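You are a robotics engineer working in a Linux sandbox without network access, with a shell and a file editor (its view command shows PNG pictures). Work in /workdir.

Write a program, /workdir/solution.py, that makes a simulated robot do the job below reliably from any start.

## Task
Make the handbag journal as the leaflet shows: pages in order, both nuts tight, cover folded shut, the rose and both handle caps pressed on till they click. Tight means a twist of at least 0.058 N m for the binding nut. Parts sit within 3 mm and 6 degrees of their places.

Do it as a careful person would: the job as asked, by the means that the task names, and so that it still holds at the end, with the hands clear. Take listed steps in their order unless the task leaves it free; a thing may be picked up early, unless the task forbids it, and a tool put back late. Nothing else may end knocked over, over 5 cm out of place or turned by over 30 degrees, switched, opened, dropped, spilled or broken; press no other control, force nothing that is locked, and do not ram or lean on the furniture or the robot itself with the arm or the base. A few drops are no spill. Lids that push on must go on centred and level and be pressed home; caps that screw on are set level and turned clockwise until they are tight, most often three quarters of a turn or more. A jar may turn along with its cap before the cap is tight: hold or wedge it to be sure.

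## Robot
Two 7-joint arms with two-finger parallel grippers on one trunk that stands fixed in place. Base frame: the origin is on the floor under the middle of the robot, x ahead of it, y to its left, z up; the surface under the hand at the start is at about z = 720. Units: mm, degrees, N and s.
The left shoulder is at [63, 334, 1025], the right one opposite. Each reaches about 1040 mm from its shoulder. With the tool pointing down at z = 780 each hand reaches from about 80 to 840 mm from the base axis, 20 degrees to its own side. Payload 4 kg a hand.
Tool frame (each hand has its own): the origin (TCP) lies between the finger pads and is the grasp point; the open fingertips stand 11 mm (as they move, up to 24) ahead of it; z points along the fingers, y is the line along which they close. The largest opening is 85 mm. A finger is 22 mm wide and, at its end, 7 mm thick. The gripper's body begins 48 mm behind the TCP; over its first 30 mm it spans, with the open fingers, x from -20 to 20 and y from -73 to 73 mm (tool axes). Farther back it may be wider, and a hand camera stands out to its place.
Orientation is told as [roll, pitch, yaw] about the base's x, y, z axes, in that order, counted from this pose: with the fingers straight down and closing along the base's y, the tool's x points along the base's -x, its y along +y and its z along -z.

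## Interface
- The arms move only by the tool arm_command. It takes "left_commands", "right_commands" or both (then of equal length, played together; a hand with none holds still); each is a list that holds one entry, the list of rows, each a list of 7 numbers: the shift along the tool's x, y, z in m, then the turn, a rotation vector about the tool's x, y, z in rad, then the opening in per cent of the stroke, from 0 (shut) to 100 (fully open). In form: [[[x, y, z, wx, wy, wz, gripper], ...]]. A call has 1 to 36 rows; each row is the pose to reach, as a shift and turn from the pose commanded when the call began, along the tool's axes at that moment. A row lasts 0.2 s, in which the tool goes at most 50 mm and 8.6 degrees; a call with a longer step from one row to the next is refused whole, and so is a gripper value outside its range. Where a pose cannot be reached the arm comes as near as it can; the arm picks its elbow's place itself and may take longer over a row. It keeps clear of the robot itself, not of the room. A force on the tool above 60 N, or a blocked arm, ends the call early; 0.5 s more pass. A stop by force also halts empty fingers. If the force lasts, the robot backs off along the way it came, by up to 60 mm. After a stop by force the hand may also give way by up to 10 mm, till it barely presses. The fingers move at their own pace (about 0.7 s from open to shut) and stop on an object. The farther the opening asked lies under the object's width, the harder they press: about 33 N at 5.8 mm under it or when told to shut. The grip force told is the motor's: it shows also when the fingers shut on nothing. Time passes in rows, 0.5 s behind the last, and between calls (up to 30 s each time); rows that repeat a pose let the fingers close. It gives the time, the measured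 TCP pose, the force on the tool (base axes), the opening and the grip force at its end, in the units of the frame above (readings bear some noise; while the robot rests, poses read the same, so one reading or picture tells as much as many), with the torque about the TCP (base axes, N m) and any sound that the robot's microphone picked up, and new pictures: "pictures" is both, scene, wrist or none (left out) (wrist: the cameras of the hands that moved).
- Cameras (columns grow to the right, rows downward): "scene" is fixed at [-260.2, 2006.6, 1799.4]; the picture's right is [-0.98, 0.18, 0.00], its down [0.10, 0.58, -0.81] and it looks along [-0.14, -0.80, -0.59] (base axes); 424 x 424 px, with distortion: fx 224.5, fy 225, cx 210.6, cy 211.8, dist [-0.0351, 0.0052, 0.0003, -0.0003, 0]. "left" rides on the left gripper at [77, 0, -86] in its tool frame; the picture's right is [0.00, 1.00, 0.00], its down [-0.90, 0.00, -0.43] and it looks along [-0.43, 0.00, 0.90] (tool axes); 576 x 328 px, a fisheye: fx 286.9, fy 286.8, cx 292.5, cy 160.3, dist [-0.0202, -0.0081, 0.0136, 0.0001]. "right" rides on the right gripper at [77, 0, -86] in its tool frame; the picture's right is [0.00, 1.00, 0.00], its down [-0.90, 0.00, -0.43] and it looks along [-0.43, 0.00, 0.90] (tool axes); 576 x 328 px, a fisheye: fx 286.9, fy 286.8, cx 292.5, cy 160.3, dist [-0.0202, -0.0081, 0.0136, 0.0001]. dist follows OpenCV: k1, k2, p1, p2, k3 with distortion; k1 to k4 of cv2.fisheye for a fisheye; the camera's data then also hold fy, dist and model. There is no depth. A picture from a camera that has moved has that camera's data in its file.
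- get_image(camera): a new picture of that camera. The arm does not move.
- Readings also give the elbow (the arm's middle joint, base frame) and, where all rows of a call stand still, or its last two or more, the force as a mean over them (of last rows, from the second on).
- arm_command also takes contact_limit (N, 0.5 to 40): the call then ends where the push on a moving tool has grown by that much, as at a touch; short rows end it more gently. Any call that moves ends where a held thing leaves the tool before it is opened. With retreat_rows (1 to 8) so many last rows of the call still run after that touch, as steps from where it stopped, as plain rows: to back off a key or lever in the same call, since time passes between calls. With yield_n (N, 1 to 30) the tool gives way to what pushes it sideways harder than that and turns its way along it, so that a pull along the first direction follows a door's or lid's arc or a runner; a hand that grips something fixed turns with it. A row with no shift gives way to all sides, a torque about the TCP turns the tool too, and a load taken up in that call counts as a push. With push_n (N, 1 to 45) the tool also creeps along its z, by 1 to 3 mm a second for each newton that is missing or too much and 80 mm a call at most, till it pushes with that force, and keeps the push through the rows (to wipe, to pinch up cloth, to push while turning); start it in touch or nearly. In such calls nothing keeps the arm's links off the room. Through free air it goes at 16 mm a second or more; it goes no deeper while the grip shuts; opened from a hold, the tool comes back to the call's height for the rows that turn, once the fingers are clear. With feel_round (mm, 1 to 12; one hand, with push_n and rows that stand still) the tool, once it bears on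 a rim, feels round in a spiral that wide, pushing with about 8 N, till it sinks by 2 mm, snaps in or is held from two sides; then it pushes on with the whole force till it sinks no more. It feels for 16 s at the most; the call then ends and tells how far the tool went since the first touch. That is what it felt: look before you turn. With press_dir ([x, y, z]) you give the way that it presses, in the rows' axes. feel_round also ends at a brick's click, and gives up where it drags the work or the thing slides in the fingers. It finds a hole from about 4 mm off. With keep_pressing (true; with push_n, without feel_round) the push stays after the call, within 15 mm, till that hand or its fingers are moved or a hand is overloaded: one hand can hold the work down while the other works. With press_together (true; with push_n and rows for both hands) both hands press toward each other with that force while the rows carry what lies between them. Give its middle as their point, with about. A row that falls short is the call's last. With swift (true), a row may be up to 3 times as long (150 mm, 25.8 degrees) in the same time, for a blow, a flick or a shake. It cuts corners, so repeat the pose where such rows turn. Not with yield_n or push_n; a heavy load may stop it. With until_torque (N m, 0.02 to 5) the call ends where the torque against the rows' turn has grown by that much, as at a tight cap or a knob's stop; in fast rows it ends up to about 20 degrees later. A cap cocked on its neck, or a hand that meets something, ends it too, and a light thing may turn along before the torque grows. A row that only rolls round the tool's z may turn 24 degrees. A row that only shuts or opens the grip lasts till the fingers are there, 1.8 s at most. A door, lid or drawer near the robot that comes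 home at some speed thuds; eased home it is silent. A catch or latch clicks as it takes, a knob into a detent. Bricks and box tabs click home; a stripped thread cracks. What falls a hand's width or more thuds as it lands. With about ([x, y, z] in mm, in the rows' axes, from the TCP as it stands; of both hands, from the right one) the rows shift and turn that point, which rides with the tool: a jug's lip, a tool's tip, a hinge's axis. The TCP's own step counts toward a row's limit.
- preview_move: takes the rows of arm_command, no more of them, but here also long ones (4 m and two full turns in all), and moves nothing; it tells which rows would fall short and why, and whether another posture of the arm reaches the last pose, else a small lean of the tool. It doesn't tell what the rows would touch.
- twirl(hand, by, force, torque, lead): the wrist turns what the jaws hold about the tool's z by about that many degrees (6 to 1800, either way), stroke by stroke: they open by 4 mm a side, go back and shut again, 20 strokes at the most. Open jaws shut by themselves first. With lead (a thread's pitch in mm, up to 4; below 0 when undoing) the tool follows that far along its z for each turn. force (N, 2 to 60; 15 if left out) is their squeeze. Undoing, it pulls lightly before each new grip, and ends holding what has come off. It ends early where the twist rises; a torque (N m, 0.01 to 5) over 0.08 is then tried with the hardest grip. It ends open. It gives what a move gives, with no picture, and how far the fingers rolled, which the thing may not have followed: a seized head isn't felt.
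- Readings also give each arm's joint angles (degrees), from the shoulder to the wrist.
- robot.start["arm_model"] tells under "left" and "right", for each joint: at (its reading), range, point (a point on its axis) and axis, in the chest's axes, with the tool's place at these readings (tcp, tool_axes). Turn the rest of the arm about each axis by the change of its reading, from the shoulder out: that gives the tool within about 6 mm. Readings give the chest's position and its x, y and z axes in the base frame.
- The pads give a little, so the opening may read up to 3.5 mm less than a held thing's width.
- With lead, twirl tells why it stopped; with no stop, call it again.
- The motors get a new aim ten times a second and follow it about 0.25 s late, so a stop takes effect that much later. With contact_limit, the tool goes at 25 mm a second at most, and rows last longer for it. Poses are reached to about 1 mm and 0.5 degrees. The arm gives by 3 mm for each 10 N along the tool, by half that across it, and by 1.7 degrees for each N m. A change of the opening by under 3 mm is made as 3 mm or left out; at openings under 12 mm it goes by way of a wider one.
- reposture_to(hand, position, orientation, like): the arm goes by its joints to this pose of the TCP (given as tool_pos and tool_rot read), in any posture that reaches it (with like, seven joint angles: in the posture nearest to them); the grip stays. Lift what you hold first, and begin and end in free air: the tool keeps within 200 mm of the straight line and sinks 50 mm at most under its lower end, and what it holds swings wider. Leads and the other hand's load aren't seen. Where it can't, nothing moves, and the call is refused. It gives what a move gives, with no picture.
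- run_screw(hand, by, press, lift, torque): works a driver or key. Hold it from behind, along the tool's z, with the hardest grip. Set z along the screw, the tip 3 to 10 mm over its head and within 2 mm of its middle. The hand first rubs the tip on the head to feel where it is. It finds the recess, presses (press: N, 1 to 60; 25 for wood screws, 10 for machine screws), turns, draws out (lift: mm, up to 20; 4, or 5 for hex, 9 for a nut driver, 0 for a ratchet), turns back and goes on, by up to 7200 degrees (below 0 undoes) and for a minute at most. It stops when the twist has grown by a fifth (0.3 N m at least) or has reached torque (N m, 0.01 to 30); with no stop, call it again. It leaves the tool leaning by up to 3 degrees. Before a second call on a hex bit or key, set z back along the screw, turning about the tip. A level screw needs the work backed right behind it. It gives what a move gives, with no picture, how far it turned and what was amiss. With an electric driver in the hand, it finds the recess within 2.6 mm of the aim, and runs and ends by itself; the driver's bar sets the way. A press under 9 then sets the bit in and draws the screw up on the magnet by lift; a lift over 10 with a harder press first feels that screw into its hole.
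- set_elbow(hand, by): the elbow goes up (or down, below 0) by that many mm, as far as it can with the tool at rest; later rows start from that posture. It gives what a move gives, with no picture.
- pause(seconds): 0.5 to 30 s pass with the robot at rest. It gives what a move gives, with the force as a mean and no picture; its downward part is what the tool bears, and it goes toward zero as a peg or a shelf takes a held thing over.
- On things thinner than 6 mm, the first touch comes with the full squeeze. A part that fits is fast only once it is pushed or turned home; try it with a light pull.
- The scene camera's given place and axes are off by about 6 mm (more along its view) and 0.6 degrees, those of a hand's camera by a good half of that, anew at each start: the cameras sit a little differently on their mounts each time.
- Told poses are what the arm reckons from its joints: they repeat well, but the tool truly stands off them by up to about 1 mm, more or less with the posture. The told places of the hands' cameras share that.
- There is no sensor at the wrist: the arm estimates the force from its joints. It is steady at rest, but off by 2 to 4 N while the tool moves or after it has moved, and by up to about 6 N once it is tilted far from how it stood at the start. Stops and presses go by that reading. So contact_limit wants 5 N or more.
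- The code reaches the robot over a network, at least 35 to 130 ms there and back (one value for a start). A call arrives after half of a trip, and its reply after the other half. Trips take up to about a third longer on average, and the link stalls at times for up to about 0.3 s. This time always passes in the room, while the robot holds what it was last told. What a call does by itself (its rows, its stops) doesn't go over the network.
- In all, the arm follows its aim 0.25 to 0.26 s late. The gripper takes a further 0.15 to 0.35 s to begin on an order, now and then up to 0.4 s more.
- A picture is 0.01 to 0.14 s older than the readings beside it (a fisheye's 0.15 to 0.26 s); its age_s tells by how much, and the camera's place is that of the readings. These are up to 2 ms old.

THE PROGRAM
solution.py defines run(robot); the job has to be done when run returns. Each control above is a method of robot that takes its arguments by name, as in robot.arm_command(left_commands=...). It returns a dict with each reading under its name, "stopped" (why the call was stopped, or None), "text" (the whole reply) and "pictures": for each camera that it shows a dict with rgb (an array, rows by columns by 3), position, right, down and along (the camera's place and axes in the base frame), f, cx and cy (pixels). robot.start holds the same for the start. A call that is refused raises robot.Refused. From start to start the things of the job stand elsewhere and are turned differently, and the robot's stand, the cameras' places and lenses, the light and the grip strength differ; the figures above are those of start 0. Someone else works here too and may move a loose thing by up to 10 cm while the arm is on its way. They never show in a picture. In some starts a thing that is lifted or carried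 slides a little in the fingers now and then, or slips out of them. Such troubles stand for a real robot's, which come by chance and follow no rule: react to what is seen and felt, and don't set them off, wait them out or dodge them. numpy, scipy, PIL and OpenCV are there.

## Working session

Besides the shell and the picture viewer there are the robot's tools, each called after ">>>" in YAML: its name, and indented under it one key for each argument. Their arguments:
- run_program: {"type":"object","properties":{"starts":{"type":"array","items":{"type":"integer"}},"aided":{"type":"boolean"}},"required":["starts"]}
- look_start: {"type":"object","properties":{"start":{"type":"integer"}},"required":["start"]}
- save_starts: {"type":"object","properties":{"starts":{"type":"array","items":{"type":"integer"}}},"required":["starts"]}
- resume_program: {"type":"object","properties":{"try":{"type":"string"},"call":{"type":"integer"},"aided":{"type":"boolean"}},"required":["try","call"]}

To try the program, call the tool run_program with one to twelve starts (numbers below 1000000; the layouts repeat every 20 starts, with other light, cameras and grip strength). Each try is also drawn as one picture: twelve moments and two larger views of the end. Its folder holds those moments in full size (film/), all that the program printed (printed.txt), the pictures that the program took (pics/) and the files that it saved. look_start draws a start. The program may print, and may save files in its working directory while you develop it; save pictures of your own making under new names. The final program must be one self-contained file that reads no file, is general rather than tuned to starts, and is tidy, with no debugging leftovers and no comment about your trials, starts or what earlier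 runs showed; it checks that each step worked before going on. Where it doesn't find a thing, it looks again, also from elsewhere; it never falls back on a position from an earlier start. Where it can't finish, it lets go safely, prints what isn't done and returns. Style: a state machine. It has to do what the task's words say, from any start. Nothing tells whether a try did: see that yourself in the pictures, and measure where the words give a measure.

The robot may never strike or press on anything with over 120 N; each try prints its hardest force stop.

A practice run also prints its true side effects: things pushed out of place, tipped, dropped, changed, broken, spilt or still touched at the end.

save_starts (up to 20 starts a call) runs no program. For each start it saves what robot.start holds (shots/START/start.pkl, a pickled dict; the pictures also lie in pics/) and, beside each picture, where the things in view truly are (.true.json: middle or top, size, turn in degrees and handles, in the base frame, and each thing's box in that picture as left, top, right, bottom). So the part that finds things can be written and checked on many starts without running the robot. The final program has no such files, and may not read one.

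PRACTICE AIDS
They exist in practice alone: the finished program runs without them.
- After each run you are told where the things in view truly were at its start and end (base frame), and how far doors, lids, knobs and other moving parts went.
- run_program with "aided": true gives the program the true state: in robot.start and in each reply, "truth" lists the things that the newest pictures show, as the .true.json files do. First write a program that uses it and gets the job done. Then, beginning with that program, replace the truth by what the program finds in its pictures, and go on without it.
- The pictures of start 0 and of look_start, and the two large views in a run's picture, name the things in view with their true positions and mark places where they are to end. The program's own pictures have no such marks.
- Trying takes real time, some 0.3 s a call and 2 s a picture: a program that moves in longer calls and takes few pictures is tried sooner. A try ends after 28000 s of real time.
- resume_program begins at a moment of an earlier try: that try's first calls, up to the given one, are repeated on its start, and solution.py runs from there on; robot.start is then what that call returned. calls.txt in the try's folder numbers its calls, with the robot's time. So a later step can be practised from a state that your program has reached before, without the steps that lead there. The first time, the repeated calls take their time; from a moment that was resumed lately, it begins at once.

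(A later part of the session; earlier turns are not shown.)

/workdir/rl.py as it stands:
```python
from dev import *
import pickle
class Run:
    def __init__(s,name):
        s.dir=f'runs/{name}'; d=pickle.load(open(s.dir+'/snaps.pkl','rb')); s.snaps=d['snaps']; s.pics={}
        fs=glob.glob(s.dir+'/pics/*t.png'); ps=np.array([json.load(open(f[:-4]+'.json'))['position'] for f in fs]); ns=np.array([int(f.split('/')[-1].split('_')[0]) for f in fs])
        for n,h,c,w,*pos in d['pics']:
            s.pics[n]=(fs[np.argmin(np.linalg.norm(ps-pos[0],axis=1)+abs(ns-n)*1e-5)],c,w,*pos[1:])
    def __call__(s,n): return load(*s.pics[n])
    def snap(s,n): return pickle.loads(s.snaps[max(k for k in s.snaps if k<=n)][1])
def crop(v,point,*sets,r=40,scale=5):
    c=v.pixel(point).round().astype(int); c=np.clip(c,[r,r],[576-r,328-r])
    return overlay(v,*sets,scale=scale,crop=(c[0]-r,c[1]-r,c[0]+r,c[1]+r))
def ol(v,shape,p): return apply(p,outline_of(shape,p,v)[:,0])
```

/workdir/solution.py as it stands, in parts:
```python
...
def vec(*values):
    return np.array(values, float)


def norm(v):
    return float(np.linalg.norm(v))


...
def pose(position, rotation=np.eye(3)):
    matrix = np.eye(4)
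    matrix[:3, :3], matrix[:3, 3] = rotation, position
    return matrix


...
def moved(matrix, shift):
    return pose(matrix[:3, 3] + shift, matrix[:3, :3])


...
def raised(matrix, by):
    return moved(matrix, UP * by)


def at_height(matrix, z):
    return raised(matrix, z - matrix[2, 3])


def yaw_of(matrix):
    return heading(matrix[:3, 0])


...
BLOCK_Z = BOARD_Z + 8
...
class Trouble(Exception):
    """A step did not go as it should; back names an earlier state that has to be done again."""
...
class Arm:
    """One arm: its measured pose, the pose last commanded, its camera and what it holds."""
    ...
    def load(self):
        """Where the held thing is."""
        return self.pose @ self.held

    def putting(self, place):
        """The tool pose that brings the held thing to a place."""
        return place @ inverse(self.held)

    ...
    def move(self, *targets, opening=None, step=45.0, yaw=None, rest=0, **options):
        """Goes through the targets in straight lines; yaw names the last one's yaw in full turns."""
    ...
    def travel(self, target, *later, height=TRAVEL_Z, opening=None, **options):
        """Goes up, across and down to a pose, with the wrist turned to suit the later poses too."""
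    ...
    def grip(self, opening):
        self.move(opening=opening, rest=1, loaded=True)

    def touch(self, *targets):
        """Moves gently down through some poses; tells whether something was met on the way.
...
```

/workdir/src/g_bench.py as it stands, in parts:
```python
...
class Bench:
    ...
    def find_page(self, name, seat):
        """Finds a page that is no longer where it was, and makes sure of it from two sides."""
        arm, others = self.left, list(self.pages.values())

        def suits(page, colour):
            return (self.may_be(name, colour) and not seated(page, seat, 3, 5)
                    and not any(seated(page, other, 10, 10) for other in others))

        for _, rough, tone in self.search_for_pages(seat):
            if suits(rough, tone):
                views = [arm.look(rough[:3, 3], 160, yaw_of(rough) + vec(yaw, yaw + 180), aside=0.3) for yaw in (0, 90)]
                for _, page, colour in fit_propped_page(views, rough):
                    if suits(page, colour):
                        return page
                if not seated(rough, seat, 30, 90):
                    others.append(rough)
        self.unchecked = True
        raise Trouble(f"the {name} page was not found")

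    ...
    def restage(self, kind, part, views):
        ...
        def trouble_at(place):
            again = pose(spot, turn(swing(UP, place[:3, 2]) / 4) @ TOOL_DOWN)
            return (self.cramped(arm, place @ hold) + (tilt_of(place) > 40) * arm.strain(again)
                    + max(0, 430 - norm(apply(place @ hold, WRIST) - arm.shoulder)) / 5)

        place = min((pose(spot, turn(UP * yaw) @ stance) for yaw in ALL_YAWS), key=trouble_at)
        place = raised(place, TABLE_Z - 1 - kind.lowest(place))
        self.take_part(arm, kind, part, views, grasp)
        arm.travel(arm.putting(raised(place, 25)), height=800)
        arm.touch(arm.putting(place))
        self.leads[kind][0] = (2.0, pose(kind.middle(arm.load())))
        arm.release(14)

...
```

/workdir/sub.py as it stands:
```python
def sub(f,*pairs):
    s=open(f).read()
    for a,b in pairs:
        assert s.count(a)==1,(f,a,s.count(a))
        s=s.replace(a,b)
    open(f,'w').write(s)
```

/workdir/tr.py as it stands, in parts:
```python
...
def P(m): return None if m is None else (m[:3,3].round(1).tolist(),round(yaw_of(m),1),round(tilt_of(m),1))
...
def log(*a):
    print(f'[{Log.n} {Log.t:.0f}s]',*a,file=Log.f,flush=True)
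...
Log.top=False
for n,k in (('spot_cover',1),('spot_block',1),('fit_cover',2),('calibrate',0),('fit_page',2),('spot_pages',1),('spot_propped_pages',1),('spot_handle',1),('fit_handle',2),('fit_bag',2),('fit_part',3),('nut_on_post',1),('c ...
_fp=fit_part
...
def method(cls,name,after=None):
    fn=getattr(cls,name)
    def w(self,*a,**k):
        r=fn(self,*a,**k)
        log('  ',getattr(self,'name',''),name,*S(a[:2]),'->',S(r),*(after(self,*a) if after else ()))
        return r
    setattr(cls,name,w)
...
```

```bash
cd /workdir; grep -n "PRESS_CAPS" runs/037_start251/log.txt | head -3; awk '/== PRESS_CAPS/{f=1} f' runs/037_start251/log.txt | grep -v "locate\|fit_edges\|leads" | head -40 | cut -c1-220; grep -n "find_block\|spot_block" runs/037_start251/log.txt | tail -1 | cut -c1-200
```

```text
294:[443 976s] == PRESS_CAPS real 2197
313:[466 1023s] == PRESS_CAPS real 2274
332:[496 1089s] == PRESS_CAPS real 2340
[443 976s] == PRESS_CAPS real 2197
[449 987s]    fit_part ['V446', 'V449'] cap [355.96, -437.37, 732.0] -> [([357.4, -437.5, 726.6], 0.0, 0.0), 0.46]
[449 987s]    weakest_side ['V446', 'V449'] -> 0.39
[454 1000s]    right touch ([354.6, -440.1, 767.4], 45.0, 180.0) ([354.6, -440.1, 752.6], 45.0, 180.0) -> False ([355.3, -440.6, 753.0], 44.9, 179.8) w 28.8 F [-0.4, -3.4, 0.7] q [-22, 35, -2, 131, 5, 13, 60]
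[456 1002s]    right grip 0 -> None ([355.3, -440.6, 753.0], 44.9, 179.8) w 12.8 F [-0.3, -3.5, 0.8] q [-22, 35, -2, 131, 5, 13, 60]
[456 1002s]    right pick ([357.4, -437.3, 726.1], -135.0, 0.0) ([354.6, -440.1, 753.4], 45.0, 180.0) -> None ([355.3, -440.6, 753.0], 44.9, 179.8) w 12.8 F [-0.3, -3.5, 0.8] q [-22, 35, -2, 131, 5, 13, 60]
[459 1010s]    fit_held V459 cap ([627.3, -156.9, 785.7], -12.4, 0.3) -> ([628.0, -156.1, 785.7], -12.4, 0.3)
[459 1010s]    fit_bag V459 ([557.0, -125.2, 735.1], 92.6, 0.0) -> ([557.4, -124.9, 735.1], 92.7, 0.0)
[461 1014s]    right touch ([630.1, -156.4, 779.0], 167.6, 179.8) ([630.1, -156.4, 767.5], 167.6, 179.8) -> False ([630.9, -155.4, 769.3], 167.5, 179.7) w 12.8 F [-1.0, -2.5, 2.4] q [0, 60, -33, 70, 33, 59, 129]
[461 1014s]     foot right -> 7.27
[461 1014s]     foot right -> 7.27
[462 1016s]    right push 12 -> None ([631.2, -155.4, 769.0], 167.5, 179.8) w 12.8 F [-2.8, -3.8, 11.8] q [1, 60, -33, 70, 33, 58, 129]
[463 1019s]    ! arm_command heard: snap
[463 1019s]    right push 19 -> None ([631.8, -155.4, 767.4], 167.6, 179.8) w 12.8 F [-6.5, -5.0, 19.6] q [1, 60, -33, 70, 34, 58, 128]
[464 1021s]    right push 3 -> None ([631.9, -155.4, 767.5], 167.6, 179.9) w 12.8 F [0.4, -1.2, 1.8] q [1, 60, -33, 70, 34, 58, 128]
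[465 1022s]    right grip 18.8 -> None ([632.1, -154.3, 768.0], 167.6, 179.8) w 18.5 F [0.2, -1.8, 2.8] q [1, 60, -33, 70, 33, 59, 129]
[466 1023s] == PRESS_CAPS real 2274
[478 1053s]    fit_part ['V475', 'V478'] cap [313.29, -392.37, 732.0] -> [([320.1, -391.9, 726.4], -77.7, 86.8), 0.32]
[484 1066s]    fit_part ['V475', 'V478', 'V481', 'V484'] cap [313.29, -392.37, 732.0] -> [([320.0, -392.1, 726.1], 44.2, 87.0), 0.33]
[484 1066s]    weakest_side ['V475', 'V478', 'V481', 'V484'] -> 0.31
[490 1080s]    right touch ([314.1, -392.2, 758.9], -177.5, 180.0) ([314.1, -392.2, 744.2], -177.5, 180.0) -> True ([315.3, -392.0, 749.7], -177.4, 179.9) w 28.8 F [-0.1, -2.9, 1.7] q [11, 37, 34, 142, -76, 20, -85]
[492 1082s]    right grip 0 -> None ([315.3, -392.0, 750.7], -177.4, 179.6) w 12.0 F [-0.4, -2.8, 1.7] q [10, 37, 34, 142, -75, 21, -85]
[492 1082s]    right pick ([320.1, -392.0, 726.1], 44.2, 87.0) ([314.1, -392.2, 744.9], -177.5, 180.0) -> None ([315.3, -392.0, 750.7], -177.4, 179.6) w 12.0 F [-0.4, -2.8, 1.7] q [10, 37, 34, 142, -75, 21, -85]
[494 1086s]    ! arm_command stopped in row 12 (right hand): the held thing left the tool; the commanded pose is now the measured one
[494 1086s] XX Trouble the right arm stopped: stopped in row 12 (right hand): the held thing left the tool; the commanded pose is now the measured one
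[495 1087s]    ! arm_command heard: thud, thud
[495 1087s]    right grip 6.0 -> None ([332.1, -399.9, 799.3], -97.8, 166.7) w 6.0 F [1.5, 0.4, 0.8] q [-10, 29, 22, 131, -40, 35, -30]
[496 1089s] == PRESS_CAPS real 2340
[514 1124s] XX Trouble no loose cap was found
[515 1124s]    right grip 91.2 -> None ([324.7, -98.1, 796.1], -14.9, 179.9) w 85.2 F [1.4, -2.4, 1.8] q [50, 30, 13, 123, -14, 26, -40]
[516 1126s] == PRESS_CAPS real 2367
[525 1147s] XX Trouble no loose cap was found
[526 1148s]    right grip 91.2 -> None ([354.0, -94.2, 796.2], -15.1, 179.9) w 85.2 F [-0.5, -3.0, 2.1] q [53, 33, 19, 119, -21, 31, -32]
[527 1149s] == PRESS_CAPS real 2386
[534 1166s] XX Trouble no loose cap was found
[534 1166s] == PRESS_CAPS real 2400
[541 1185s] XX Trouble no loose cap was found
[541 1185s] == PRESS_CAPS real 2415
[548 1204s] XX Trouble no loose cap was found
[548 1204s] == PRESS_CAPS real 2430
41:[69 168s]    spot_block V69 -> [([553.2, -103.1, 734.0], 91.5, 0.0), 0.65]
```

```bash
cd /workdir; grep -n "def under_cover" -A8 src/*.py; grep -n "def clutter" -A22 src/*.py; grep -n "^class Kind" -A60 src/e2_parts.py
```

```text
src/d_cover.py:45:def under_cover(cover, points, margin=3.0):
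src/d_cover.py-46-    outline = np.c_[COVER_OUTLINE + margin * np.sign(COVER_OUTLINE), np.zeros(len(COVER_OUTLINE))]
src/d_cover.py-47-    return inside(apply(cover, outline)[:, :2], points)
src/d_cover.py-48-
src/d_cover.py-49-
src/d_cover.py-50-def spot_block(view, cover):
src/d_cover.py-51-    """The pose of the pressing block's top, x along it, from the wooden rim that shows beside the cover."""
src/d_cover.py-52-    outside = (abs(plane_grid(-150, 150, -150, 150, 1.5)[..., :2]) - np.array(BLOCK_SIZE) / 2).max(-1)
src/d_cover.py-53-    rim = np.float32(-outside * np.exp(-outside ** 2 / 12))
src/e2_parts.py:168:def clutter(view, z):
src/e2_parts.py-169-    """Where a level plane shows edges, or is out of sight: its points, and a value from 0 to 1 for each."""
src/e2_parts.py-170-    grid, colours, seen = view.overhead(z, 1.0, 0.8)
src/e2_parts.py-171-    slopes = np.linalg.norm(np.gradient(blur(np.log(colours + 20), 1.5), axis=(0, 1)), axis=(0, 3))
src/e2_parts.py-172-    return grid, np.where(seen, np.clip(slopes / 0.08 - 0.4, 0, 1), 0.3)
src/e2_parts.py-173-
src/e2_parts.py-174-
src/e2_parts.py-175-def obstacles(view, point):
src/e2_parts.py-176-    """The clutter round a point. Edges may be shadows, so a hue unlike that of the ground there counts for more."""
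src/e2_parts.py-177-    grid, busy = clutter(view, point[2])
src/e2_parts.py-178-    distance = np.linalg.norm(grid - point, axis=2)
src/e2_parts.py-179-    colours = blur(view.sample(grid)[0], 1)
src/e2_parts.py-180-    hues = np.dstack([warmth(colours), redness(colours)])
src/e2_parts.py-181-    unlike = np.linalg.norm(hues - np.median(hues[(distance > 9) & (distance < 22)], 0), axis=2)
src/e2_parts.py-182-    return grid[distance < 45], (0.2 * busy + np.clip(unlike / 0.1 - 0.3, 0, 0.7))[distance < 45]
src/e2_parts.py-183-
40:class Kind:
41-    """A kind of round part. Its frame: origin in the middle of its foot, z along its axis."""
42-
43-    def __init__(self, name, profile, creases, clue, gold, clearance, squeeze):
44-        self.name, self.profile, self.clue, self.gold = name, np.array(profile, float), clue, gold
45-        self.clearance, self.squeeze = clearance, squeeze
46-        self.radius, self.height = self.profile.max(0)
47-        self.shape, self.rim = turned_shape(profile, creases), creases[0][1]
48-
49-    def middle(self, part):
50-        return apply(part, UP * self.height / 2)
51-
52-    def lying(self, middle, tilt, direction):
53-        return pose(middle, turn(toward(direction + 90) * tilt)) @ pose(-UP * self.height / 2)
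54-
55-    def flipped(self, part):
56-        """The part turned over, with its foot where its top rim was."""
57-        return part @ pose(UP * self.rim, turn((180, 0, 0)))
58-
59-    def suits(self, views, point):
60-        """Whether the pictures show this kind's colour at a point."""
61-        colours = [view.sample(point + plane_grid(-4, 4, -4, 4, 1) @ view.frame[:3, :3].T)[0] for view in views]
62-        return self.gold[0] < np.median(goldness(np.array(colours))) < self.gold[1]
63-
64-    def lowest(self, part):
65-        """The height of the part's lowest point."""
66-        tilt = np.radians(tilt_of(part))
67-        return part[2, 3] + (self.profile @ (-np.sin(tilt), np.cos(tilt))).min()
68-
69-    def hold(self, pitch, offset):
70-        """The tool's pose in the part's frame: pitched about the closing line, and offset from the axis."""
71-        slope = np.sin(np.radians(pitch))
72-        tip = vec(offset, 0, max(self.clearance - offset * slope, 1.2 + 11 * abs(slope)))
73-        return pose(tip, tool(0, (0, pitch, 0))) @ pose(-UP * finger_reach(2 * self.radius))
74-
75-
76-NUT = Kind("nut", [(6.2, 0), (7, 0.8), (7, 7.2), (6.2, 8)], [(2.5, 8, 90, 90), (2.5, 0, -90, -90)], nut_clue,
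77-           gold=(-0.15, 0.15), clearance=1.5, squeeze=11)
78-ROSE = Kind("rose", [(11.9, 0), (11.9, 10.2), (11.2, 11)], [(1.6, 11, 90, 90), (2.5, 0, -90, -90)], rose_clue,
79-            gold=(-0.3, 0.1), clearance=2.5, squeeze=0)
80-CAP = Kind("cap", [(6.5, 0), (6.5, 10.2), (4.8, 11.1), (2.5, 11.8), (0.5, 12)],
81-           [(6.5, 10.2, 0, 60), (6.5, 0, 0, -90), (2.5, 0, -90, -90)], cap_clue,
82-           gold=(0.23, 1), clearance=3.0, squeeze=0)
83-
84-# How a part may lie: its axis's tilt and that tilt's direction. It stands, lies on its side, or leans on something.
85-ROUGH_STANCES = [(0, 0)] + [(90, direction) for direction in range(0, 180, 45)]
86-STANCES = ([(0, 0)], [(90, direction) for direction in range(0, 360, 15)],
87-           [(tilt, direction) for tilt in (22, 42, 66) for direction in range(0, 360, 30)])
88-
89-
90-def spot_parts(view, kind):
91-    """Places in a picture that may hold a part of a kind: (quality, pose) for each."""
92-    grid, colours, seen = view.overhead(BOARD_Z + 6, 1.0, 1.2)
93-    clue = kind.clue(colours) * ndimage.binary_erosion(seen, iterations=8)
94-    return [(clue[cell], pose(grid[cell])) for cell in peaks(clue, 8, 0.15)[:40] if kind.suits([view], grid[cell])]
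95-
96-
97-def hole_in_foot(views, part):
98-    """Above 0 where the pictures show a dark hole in a part's foot, below 0 where they show none."""
99-    cells = plane_grid(-5, 5, -5, 5, 0.5)
100-    radius, depths = np.linalg.norm(cells, axis=2), []
```

```bash
cd /workdir; cat > ed.py <<'EOF'
from sub import sub
sub('src/g_bench.py',
("""        arm.travel(arm.putting(raised(place, 25)), height=800)
        arm.touch(arm.putting(place))
""","""        by_cover = np.linalg.norm((np.linspace(middle, spot) - self.cover[:3, 3])[:, :2], axis=1).min() < 170
        arm.travel(arm.putting(raised(place, 22)), height=800 if by_cover else arm.aim[2, 3] + BLOCK_Z + 12 - floor)
        arm.touch(arm.putting(place))
"""),
("""                views = [arm.look(rough[:3, 3], 160, yaw_of(rough) + vec(yaw, yaw + 180), aside=0.3) for yaw in (0, 90)]
""","""                views = [arm.look(rough[:3, 3], 160, yaw_of(rough) + yaw + vec(0, 180), aside=0.3) for yaw in (0, 90)]
"""))
sub('tr.py',("('spot_propped_pages',1),","('spot_propped_pages',1),('fit_propped_page',2),"))
EOF
python3 ed.py
cat > opt_pages.py <<'EOF'

import os,sys
START=int(os.getcwd().split('start')[-1].split('_')[0])
rng=np.random.default_rng(START)
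LIMIT={s.name:16 for s in State}; TMAX=750
STOP="SET_NUTS"; PLAN=[1,0]*5
_pick=Arm.pick
def pages_truth(reply):
    return [(t['name'][:12],np.round(t['centre']).tolist(),round(t.get('yaw',0)),round(t.get('tilt',0))) for t in reply.get('truth',[]) if 'page' in t['name'] or 'envel' in t['name']]
def pick(self,thing,grasp,width,squeeze,**k):
    _pick(self,thing,grasp,width,squeeze,**k)
    if SNAPS[max(SNAPS)][0]!='STACK_PAGES' or 'doubt' in k or not PLAN or not PLAN.pop(0): return
    cover=pickle.loads(SNAPS[max(SNAPS)][1])['cover']
    f=rng.choice([0,0,0,.15,.3,.5]); z=rng.choice([797,781,768]) if f==0 else 810
    seat=cover@pose((21,0,0)); goal=at_height(self.putting(seat),z)
    goal=moved(goal,f*(self.aim-goal)[:3,3]*[1,1,0]+np.r_[rng.normal(0,2,2),0])
    self.travel(goal,height=810); log('   DROP',f,z,P(self.load()))
    self.grip(self.width+8); self.move(raised(self.aim,15)); self.grip(squeeze)
    raise Trouble('dropped on purpose')
Arm.pick=pick
_look=Arm.look
def look(self,*a,**k):
    v=_look(self,*a,**k)
    if sys._getframe(1).f_code.co_name in('search_for_pages',) or sys._getframe(2).f_code.co_name=='page_shows': log('   TRUTH',[t for t in pages_truth(self.reply) if t[1][0]>430 or t[3]>3])
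    return v
Arm.look=look
method(Bench,'page_hold'); method(Job,'page_shows')
EOF
cp opt_pages.py opt.py; ./mk.sh src/[a-z]*.py tr.py res.py opt.py; python3 -m py_compile solution.py && echo ok; awk 'length>120{print FILENAME": "FNR}' src/*.py
```

```text
ok
```

```bash
cd /workdir; cat fake.py; cat t_prop.py | head -40
```

```text
from rl import *
exec(''.join(open(f).read() for f in sorted(glob.glob('/workdir/src/[f-h]*.py'))))
class R0:
    def __init__(s,n): s.start=pickle.load(open(f'shots/{n%20}/start.pkl','rb'))
    class Refused(Exception): pass
def job_at(run,n):
    r=Run(run); d=r.snap(n); j=Job(R0(int(run.split('start')[1].split('_')[0])))
    for k,v in d.items():
        if k in('left','right'): getattr(j,k).__dict__.update(v)
        elif k=='leads': j.leads={kk:v[kk.name] for kk in (NUT,ROSE,CAP)}
        else: setattr(j,k,v)
    return r,j
from rl import *
def cases():
    out=[]
    for d in sorted(glob.glob('runs/03[89]*')):
        L=open(d+'/log.txt').read().split('\n'); R=Run(d[5:]); last=None; cover=None
        for i,l in enumerate(L):
            m=re.search(r'fit_cover .* -> \(\[(.*?)\], (.*?),',l)
            if m: cover=flat(eval(m[1]),float(m[2]))
            if 'propped [' in l and 'TRUTH' in L[i-1]:
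                n=int(l.split()[0][1:]); T=eval(L[i-1].split('TRUTH')[1]); seat=apply(cover,(21,0,15))
                T=[t for t in T if norm((t[1]-seat)[:2])<95 and (t[3]>3 or norm((t[1]-seat)[:2])>4)]
                if T: out.append((d[-2:].strip('t'),n,R(n),seat,T))
    return out
if __name__=='__main__':
  for s,n,v,seat,T in cases():
    if (int(s),n) not in ((5,112),(6,53),(7,49),(7,157),(9,80),(12,119),(12,62),(9,124),(13,125),(6,110)): continue
    t=T[-1]; best=[]
    for d in range(0,360,30):
      for dz in (0,3):
        g=pose(vec(*t[1])+UP*dz,turn(toward(d)*(t[3] if t[3]<90 else 180-t[3]))@turn(UP*(t[2]+180)))
        best.append(locate([v],g,lambda e:PAGE_OUTLINE,4,1,(-3,0,3)))
    g,sc=max(best,key=lambda b:b[1])
    g,met=fit_edges([v],g,lambda e:PAGE_OUTLINE,(30,30,8,10,10,30),(1.5,1.0))
    ends = locate([v], g, lambda eye: PAGE_EDGE[abs(PAGE_EDGE[:, 1, 0]) > 0.5], 1.0, 1.0)[1]
    holes=locate([v], g, lambda eye: PAGE_RINGS, 1.5)[1]
    g2,met2=fit_edges([v],g,lambda e:PAGE_EDGE,(30,30,8,10,10,30),(3,2,1.5,1.0))
    print(s,n,t[1:],P(g),np.round([sc,met,ends,holes],2),'| edge only',P(g2),round(met2,2),round(locate([v], g2, lambda eye: PAGE_RINGS, 1.5)[1],2))
Run 032: starts 200-211 unaided debug (opt_plain.py), src_ctx9a
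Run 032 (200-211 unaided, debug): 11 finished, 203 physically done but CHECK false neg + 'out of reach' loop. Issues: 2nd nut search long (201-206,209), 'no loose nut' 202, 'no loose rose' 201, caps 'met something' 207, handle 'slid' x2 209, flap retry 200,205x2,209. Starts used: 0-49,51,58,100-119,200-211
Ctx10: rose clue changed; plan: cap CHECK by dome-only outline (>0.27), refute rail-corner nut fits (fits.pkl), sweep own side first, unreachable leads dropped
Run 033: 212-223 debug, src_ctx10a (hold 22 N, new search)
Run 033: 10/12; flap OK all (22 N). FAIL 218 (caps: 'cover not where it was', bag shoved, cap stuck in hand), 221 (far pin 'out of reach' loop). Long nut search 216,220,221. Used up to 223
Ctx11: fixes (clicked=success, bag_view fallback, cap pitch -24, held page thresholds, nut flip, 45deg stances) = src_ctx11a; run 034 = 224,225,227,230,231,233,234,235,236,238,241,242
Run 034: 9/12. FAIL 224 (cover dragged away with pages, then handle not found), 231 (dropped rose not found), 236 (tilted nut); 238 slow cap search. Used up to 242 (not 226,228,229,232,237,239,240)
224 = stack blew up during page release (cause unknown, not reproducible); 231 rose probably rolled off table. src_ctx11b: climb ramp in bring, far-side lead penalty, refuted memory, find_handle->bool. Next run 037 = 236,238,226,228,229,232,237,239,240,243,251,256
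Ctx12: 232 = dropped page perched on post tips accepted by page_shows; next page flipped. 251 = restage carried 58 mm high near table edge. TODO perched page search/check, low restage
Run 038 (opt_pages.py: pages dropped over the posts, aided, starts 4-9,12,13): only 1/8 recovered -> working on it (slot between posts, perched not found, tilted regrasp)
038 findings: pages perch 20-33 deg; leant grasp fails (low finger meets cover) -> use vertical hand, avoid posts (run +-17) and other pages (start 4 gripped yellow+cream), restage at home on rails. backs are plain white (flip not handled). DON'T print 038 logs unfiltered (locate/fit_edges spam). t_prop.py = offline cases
```

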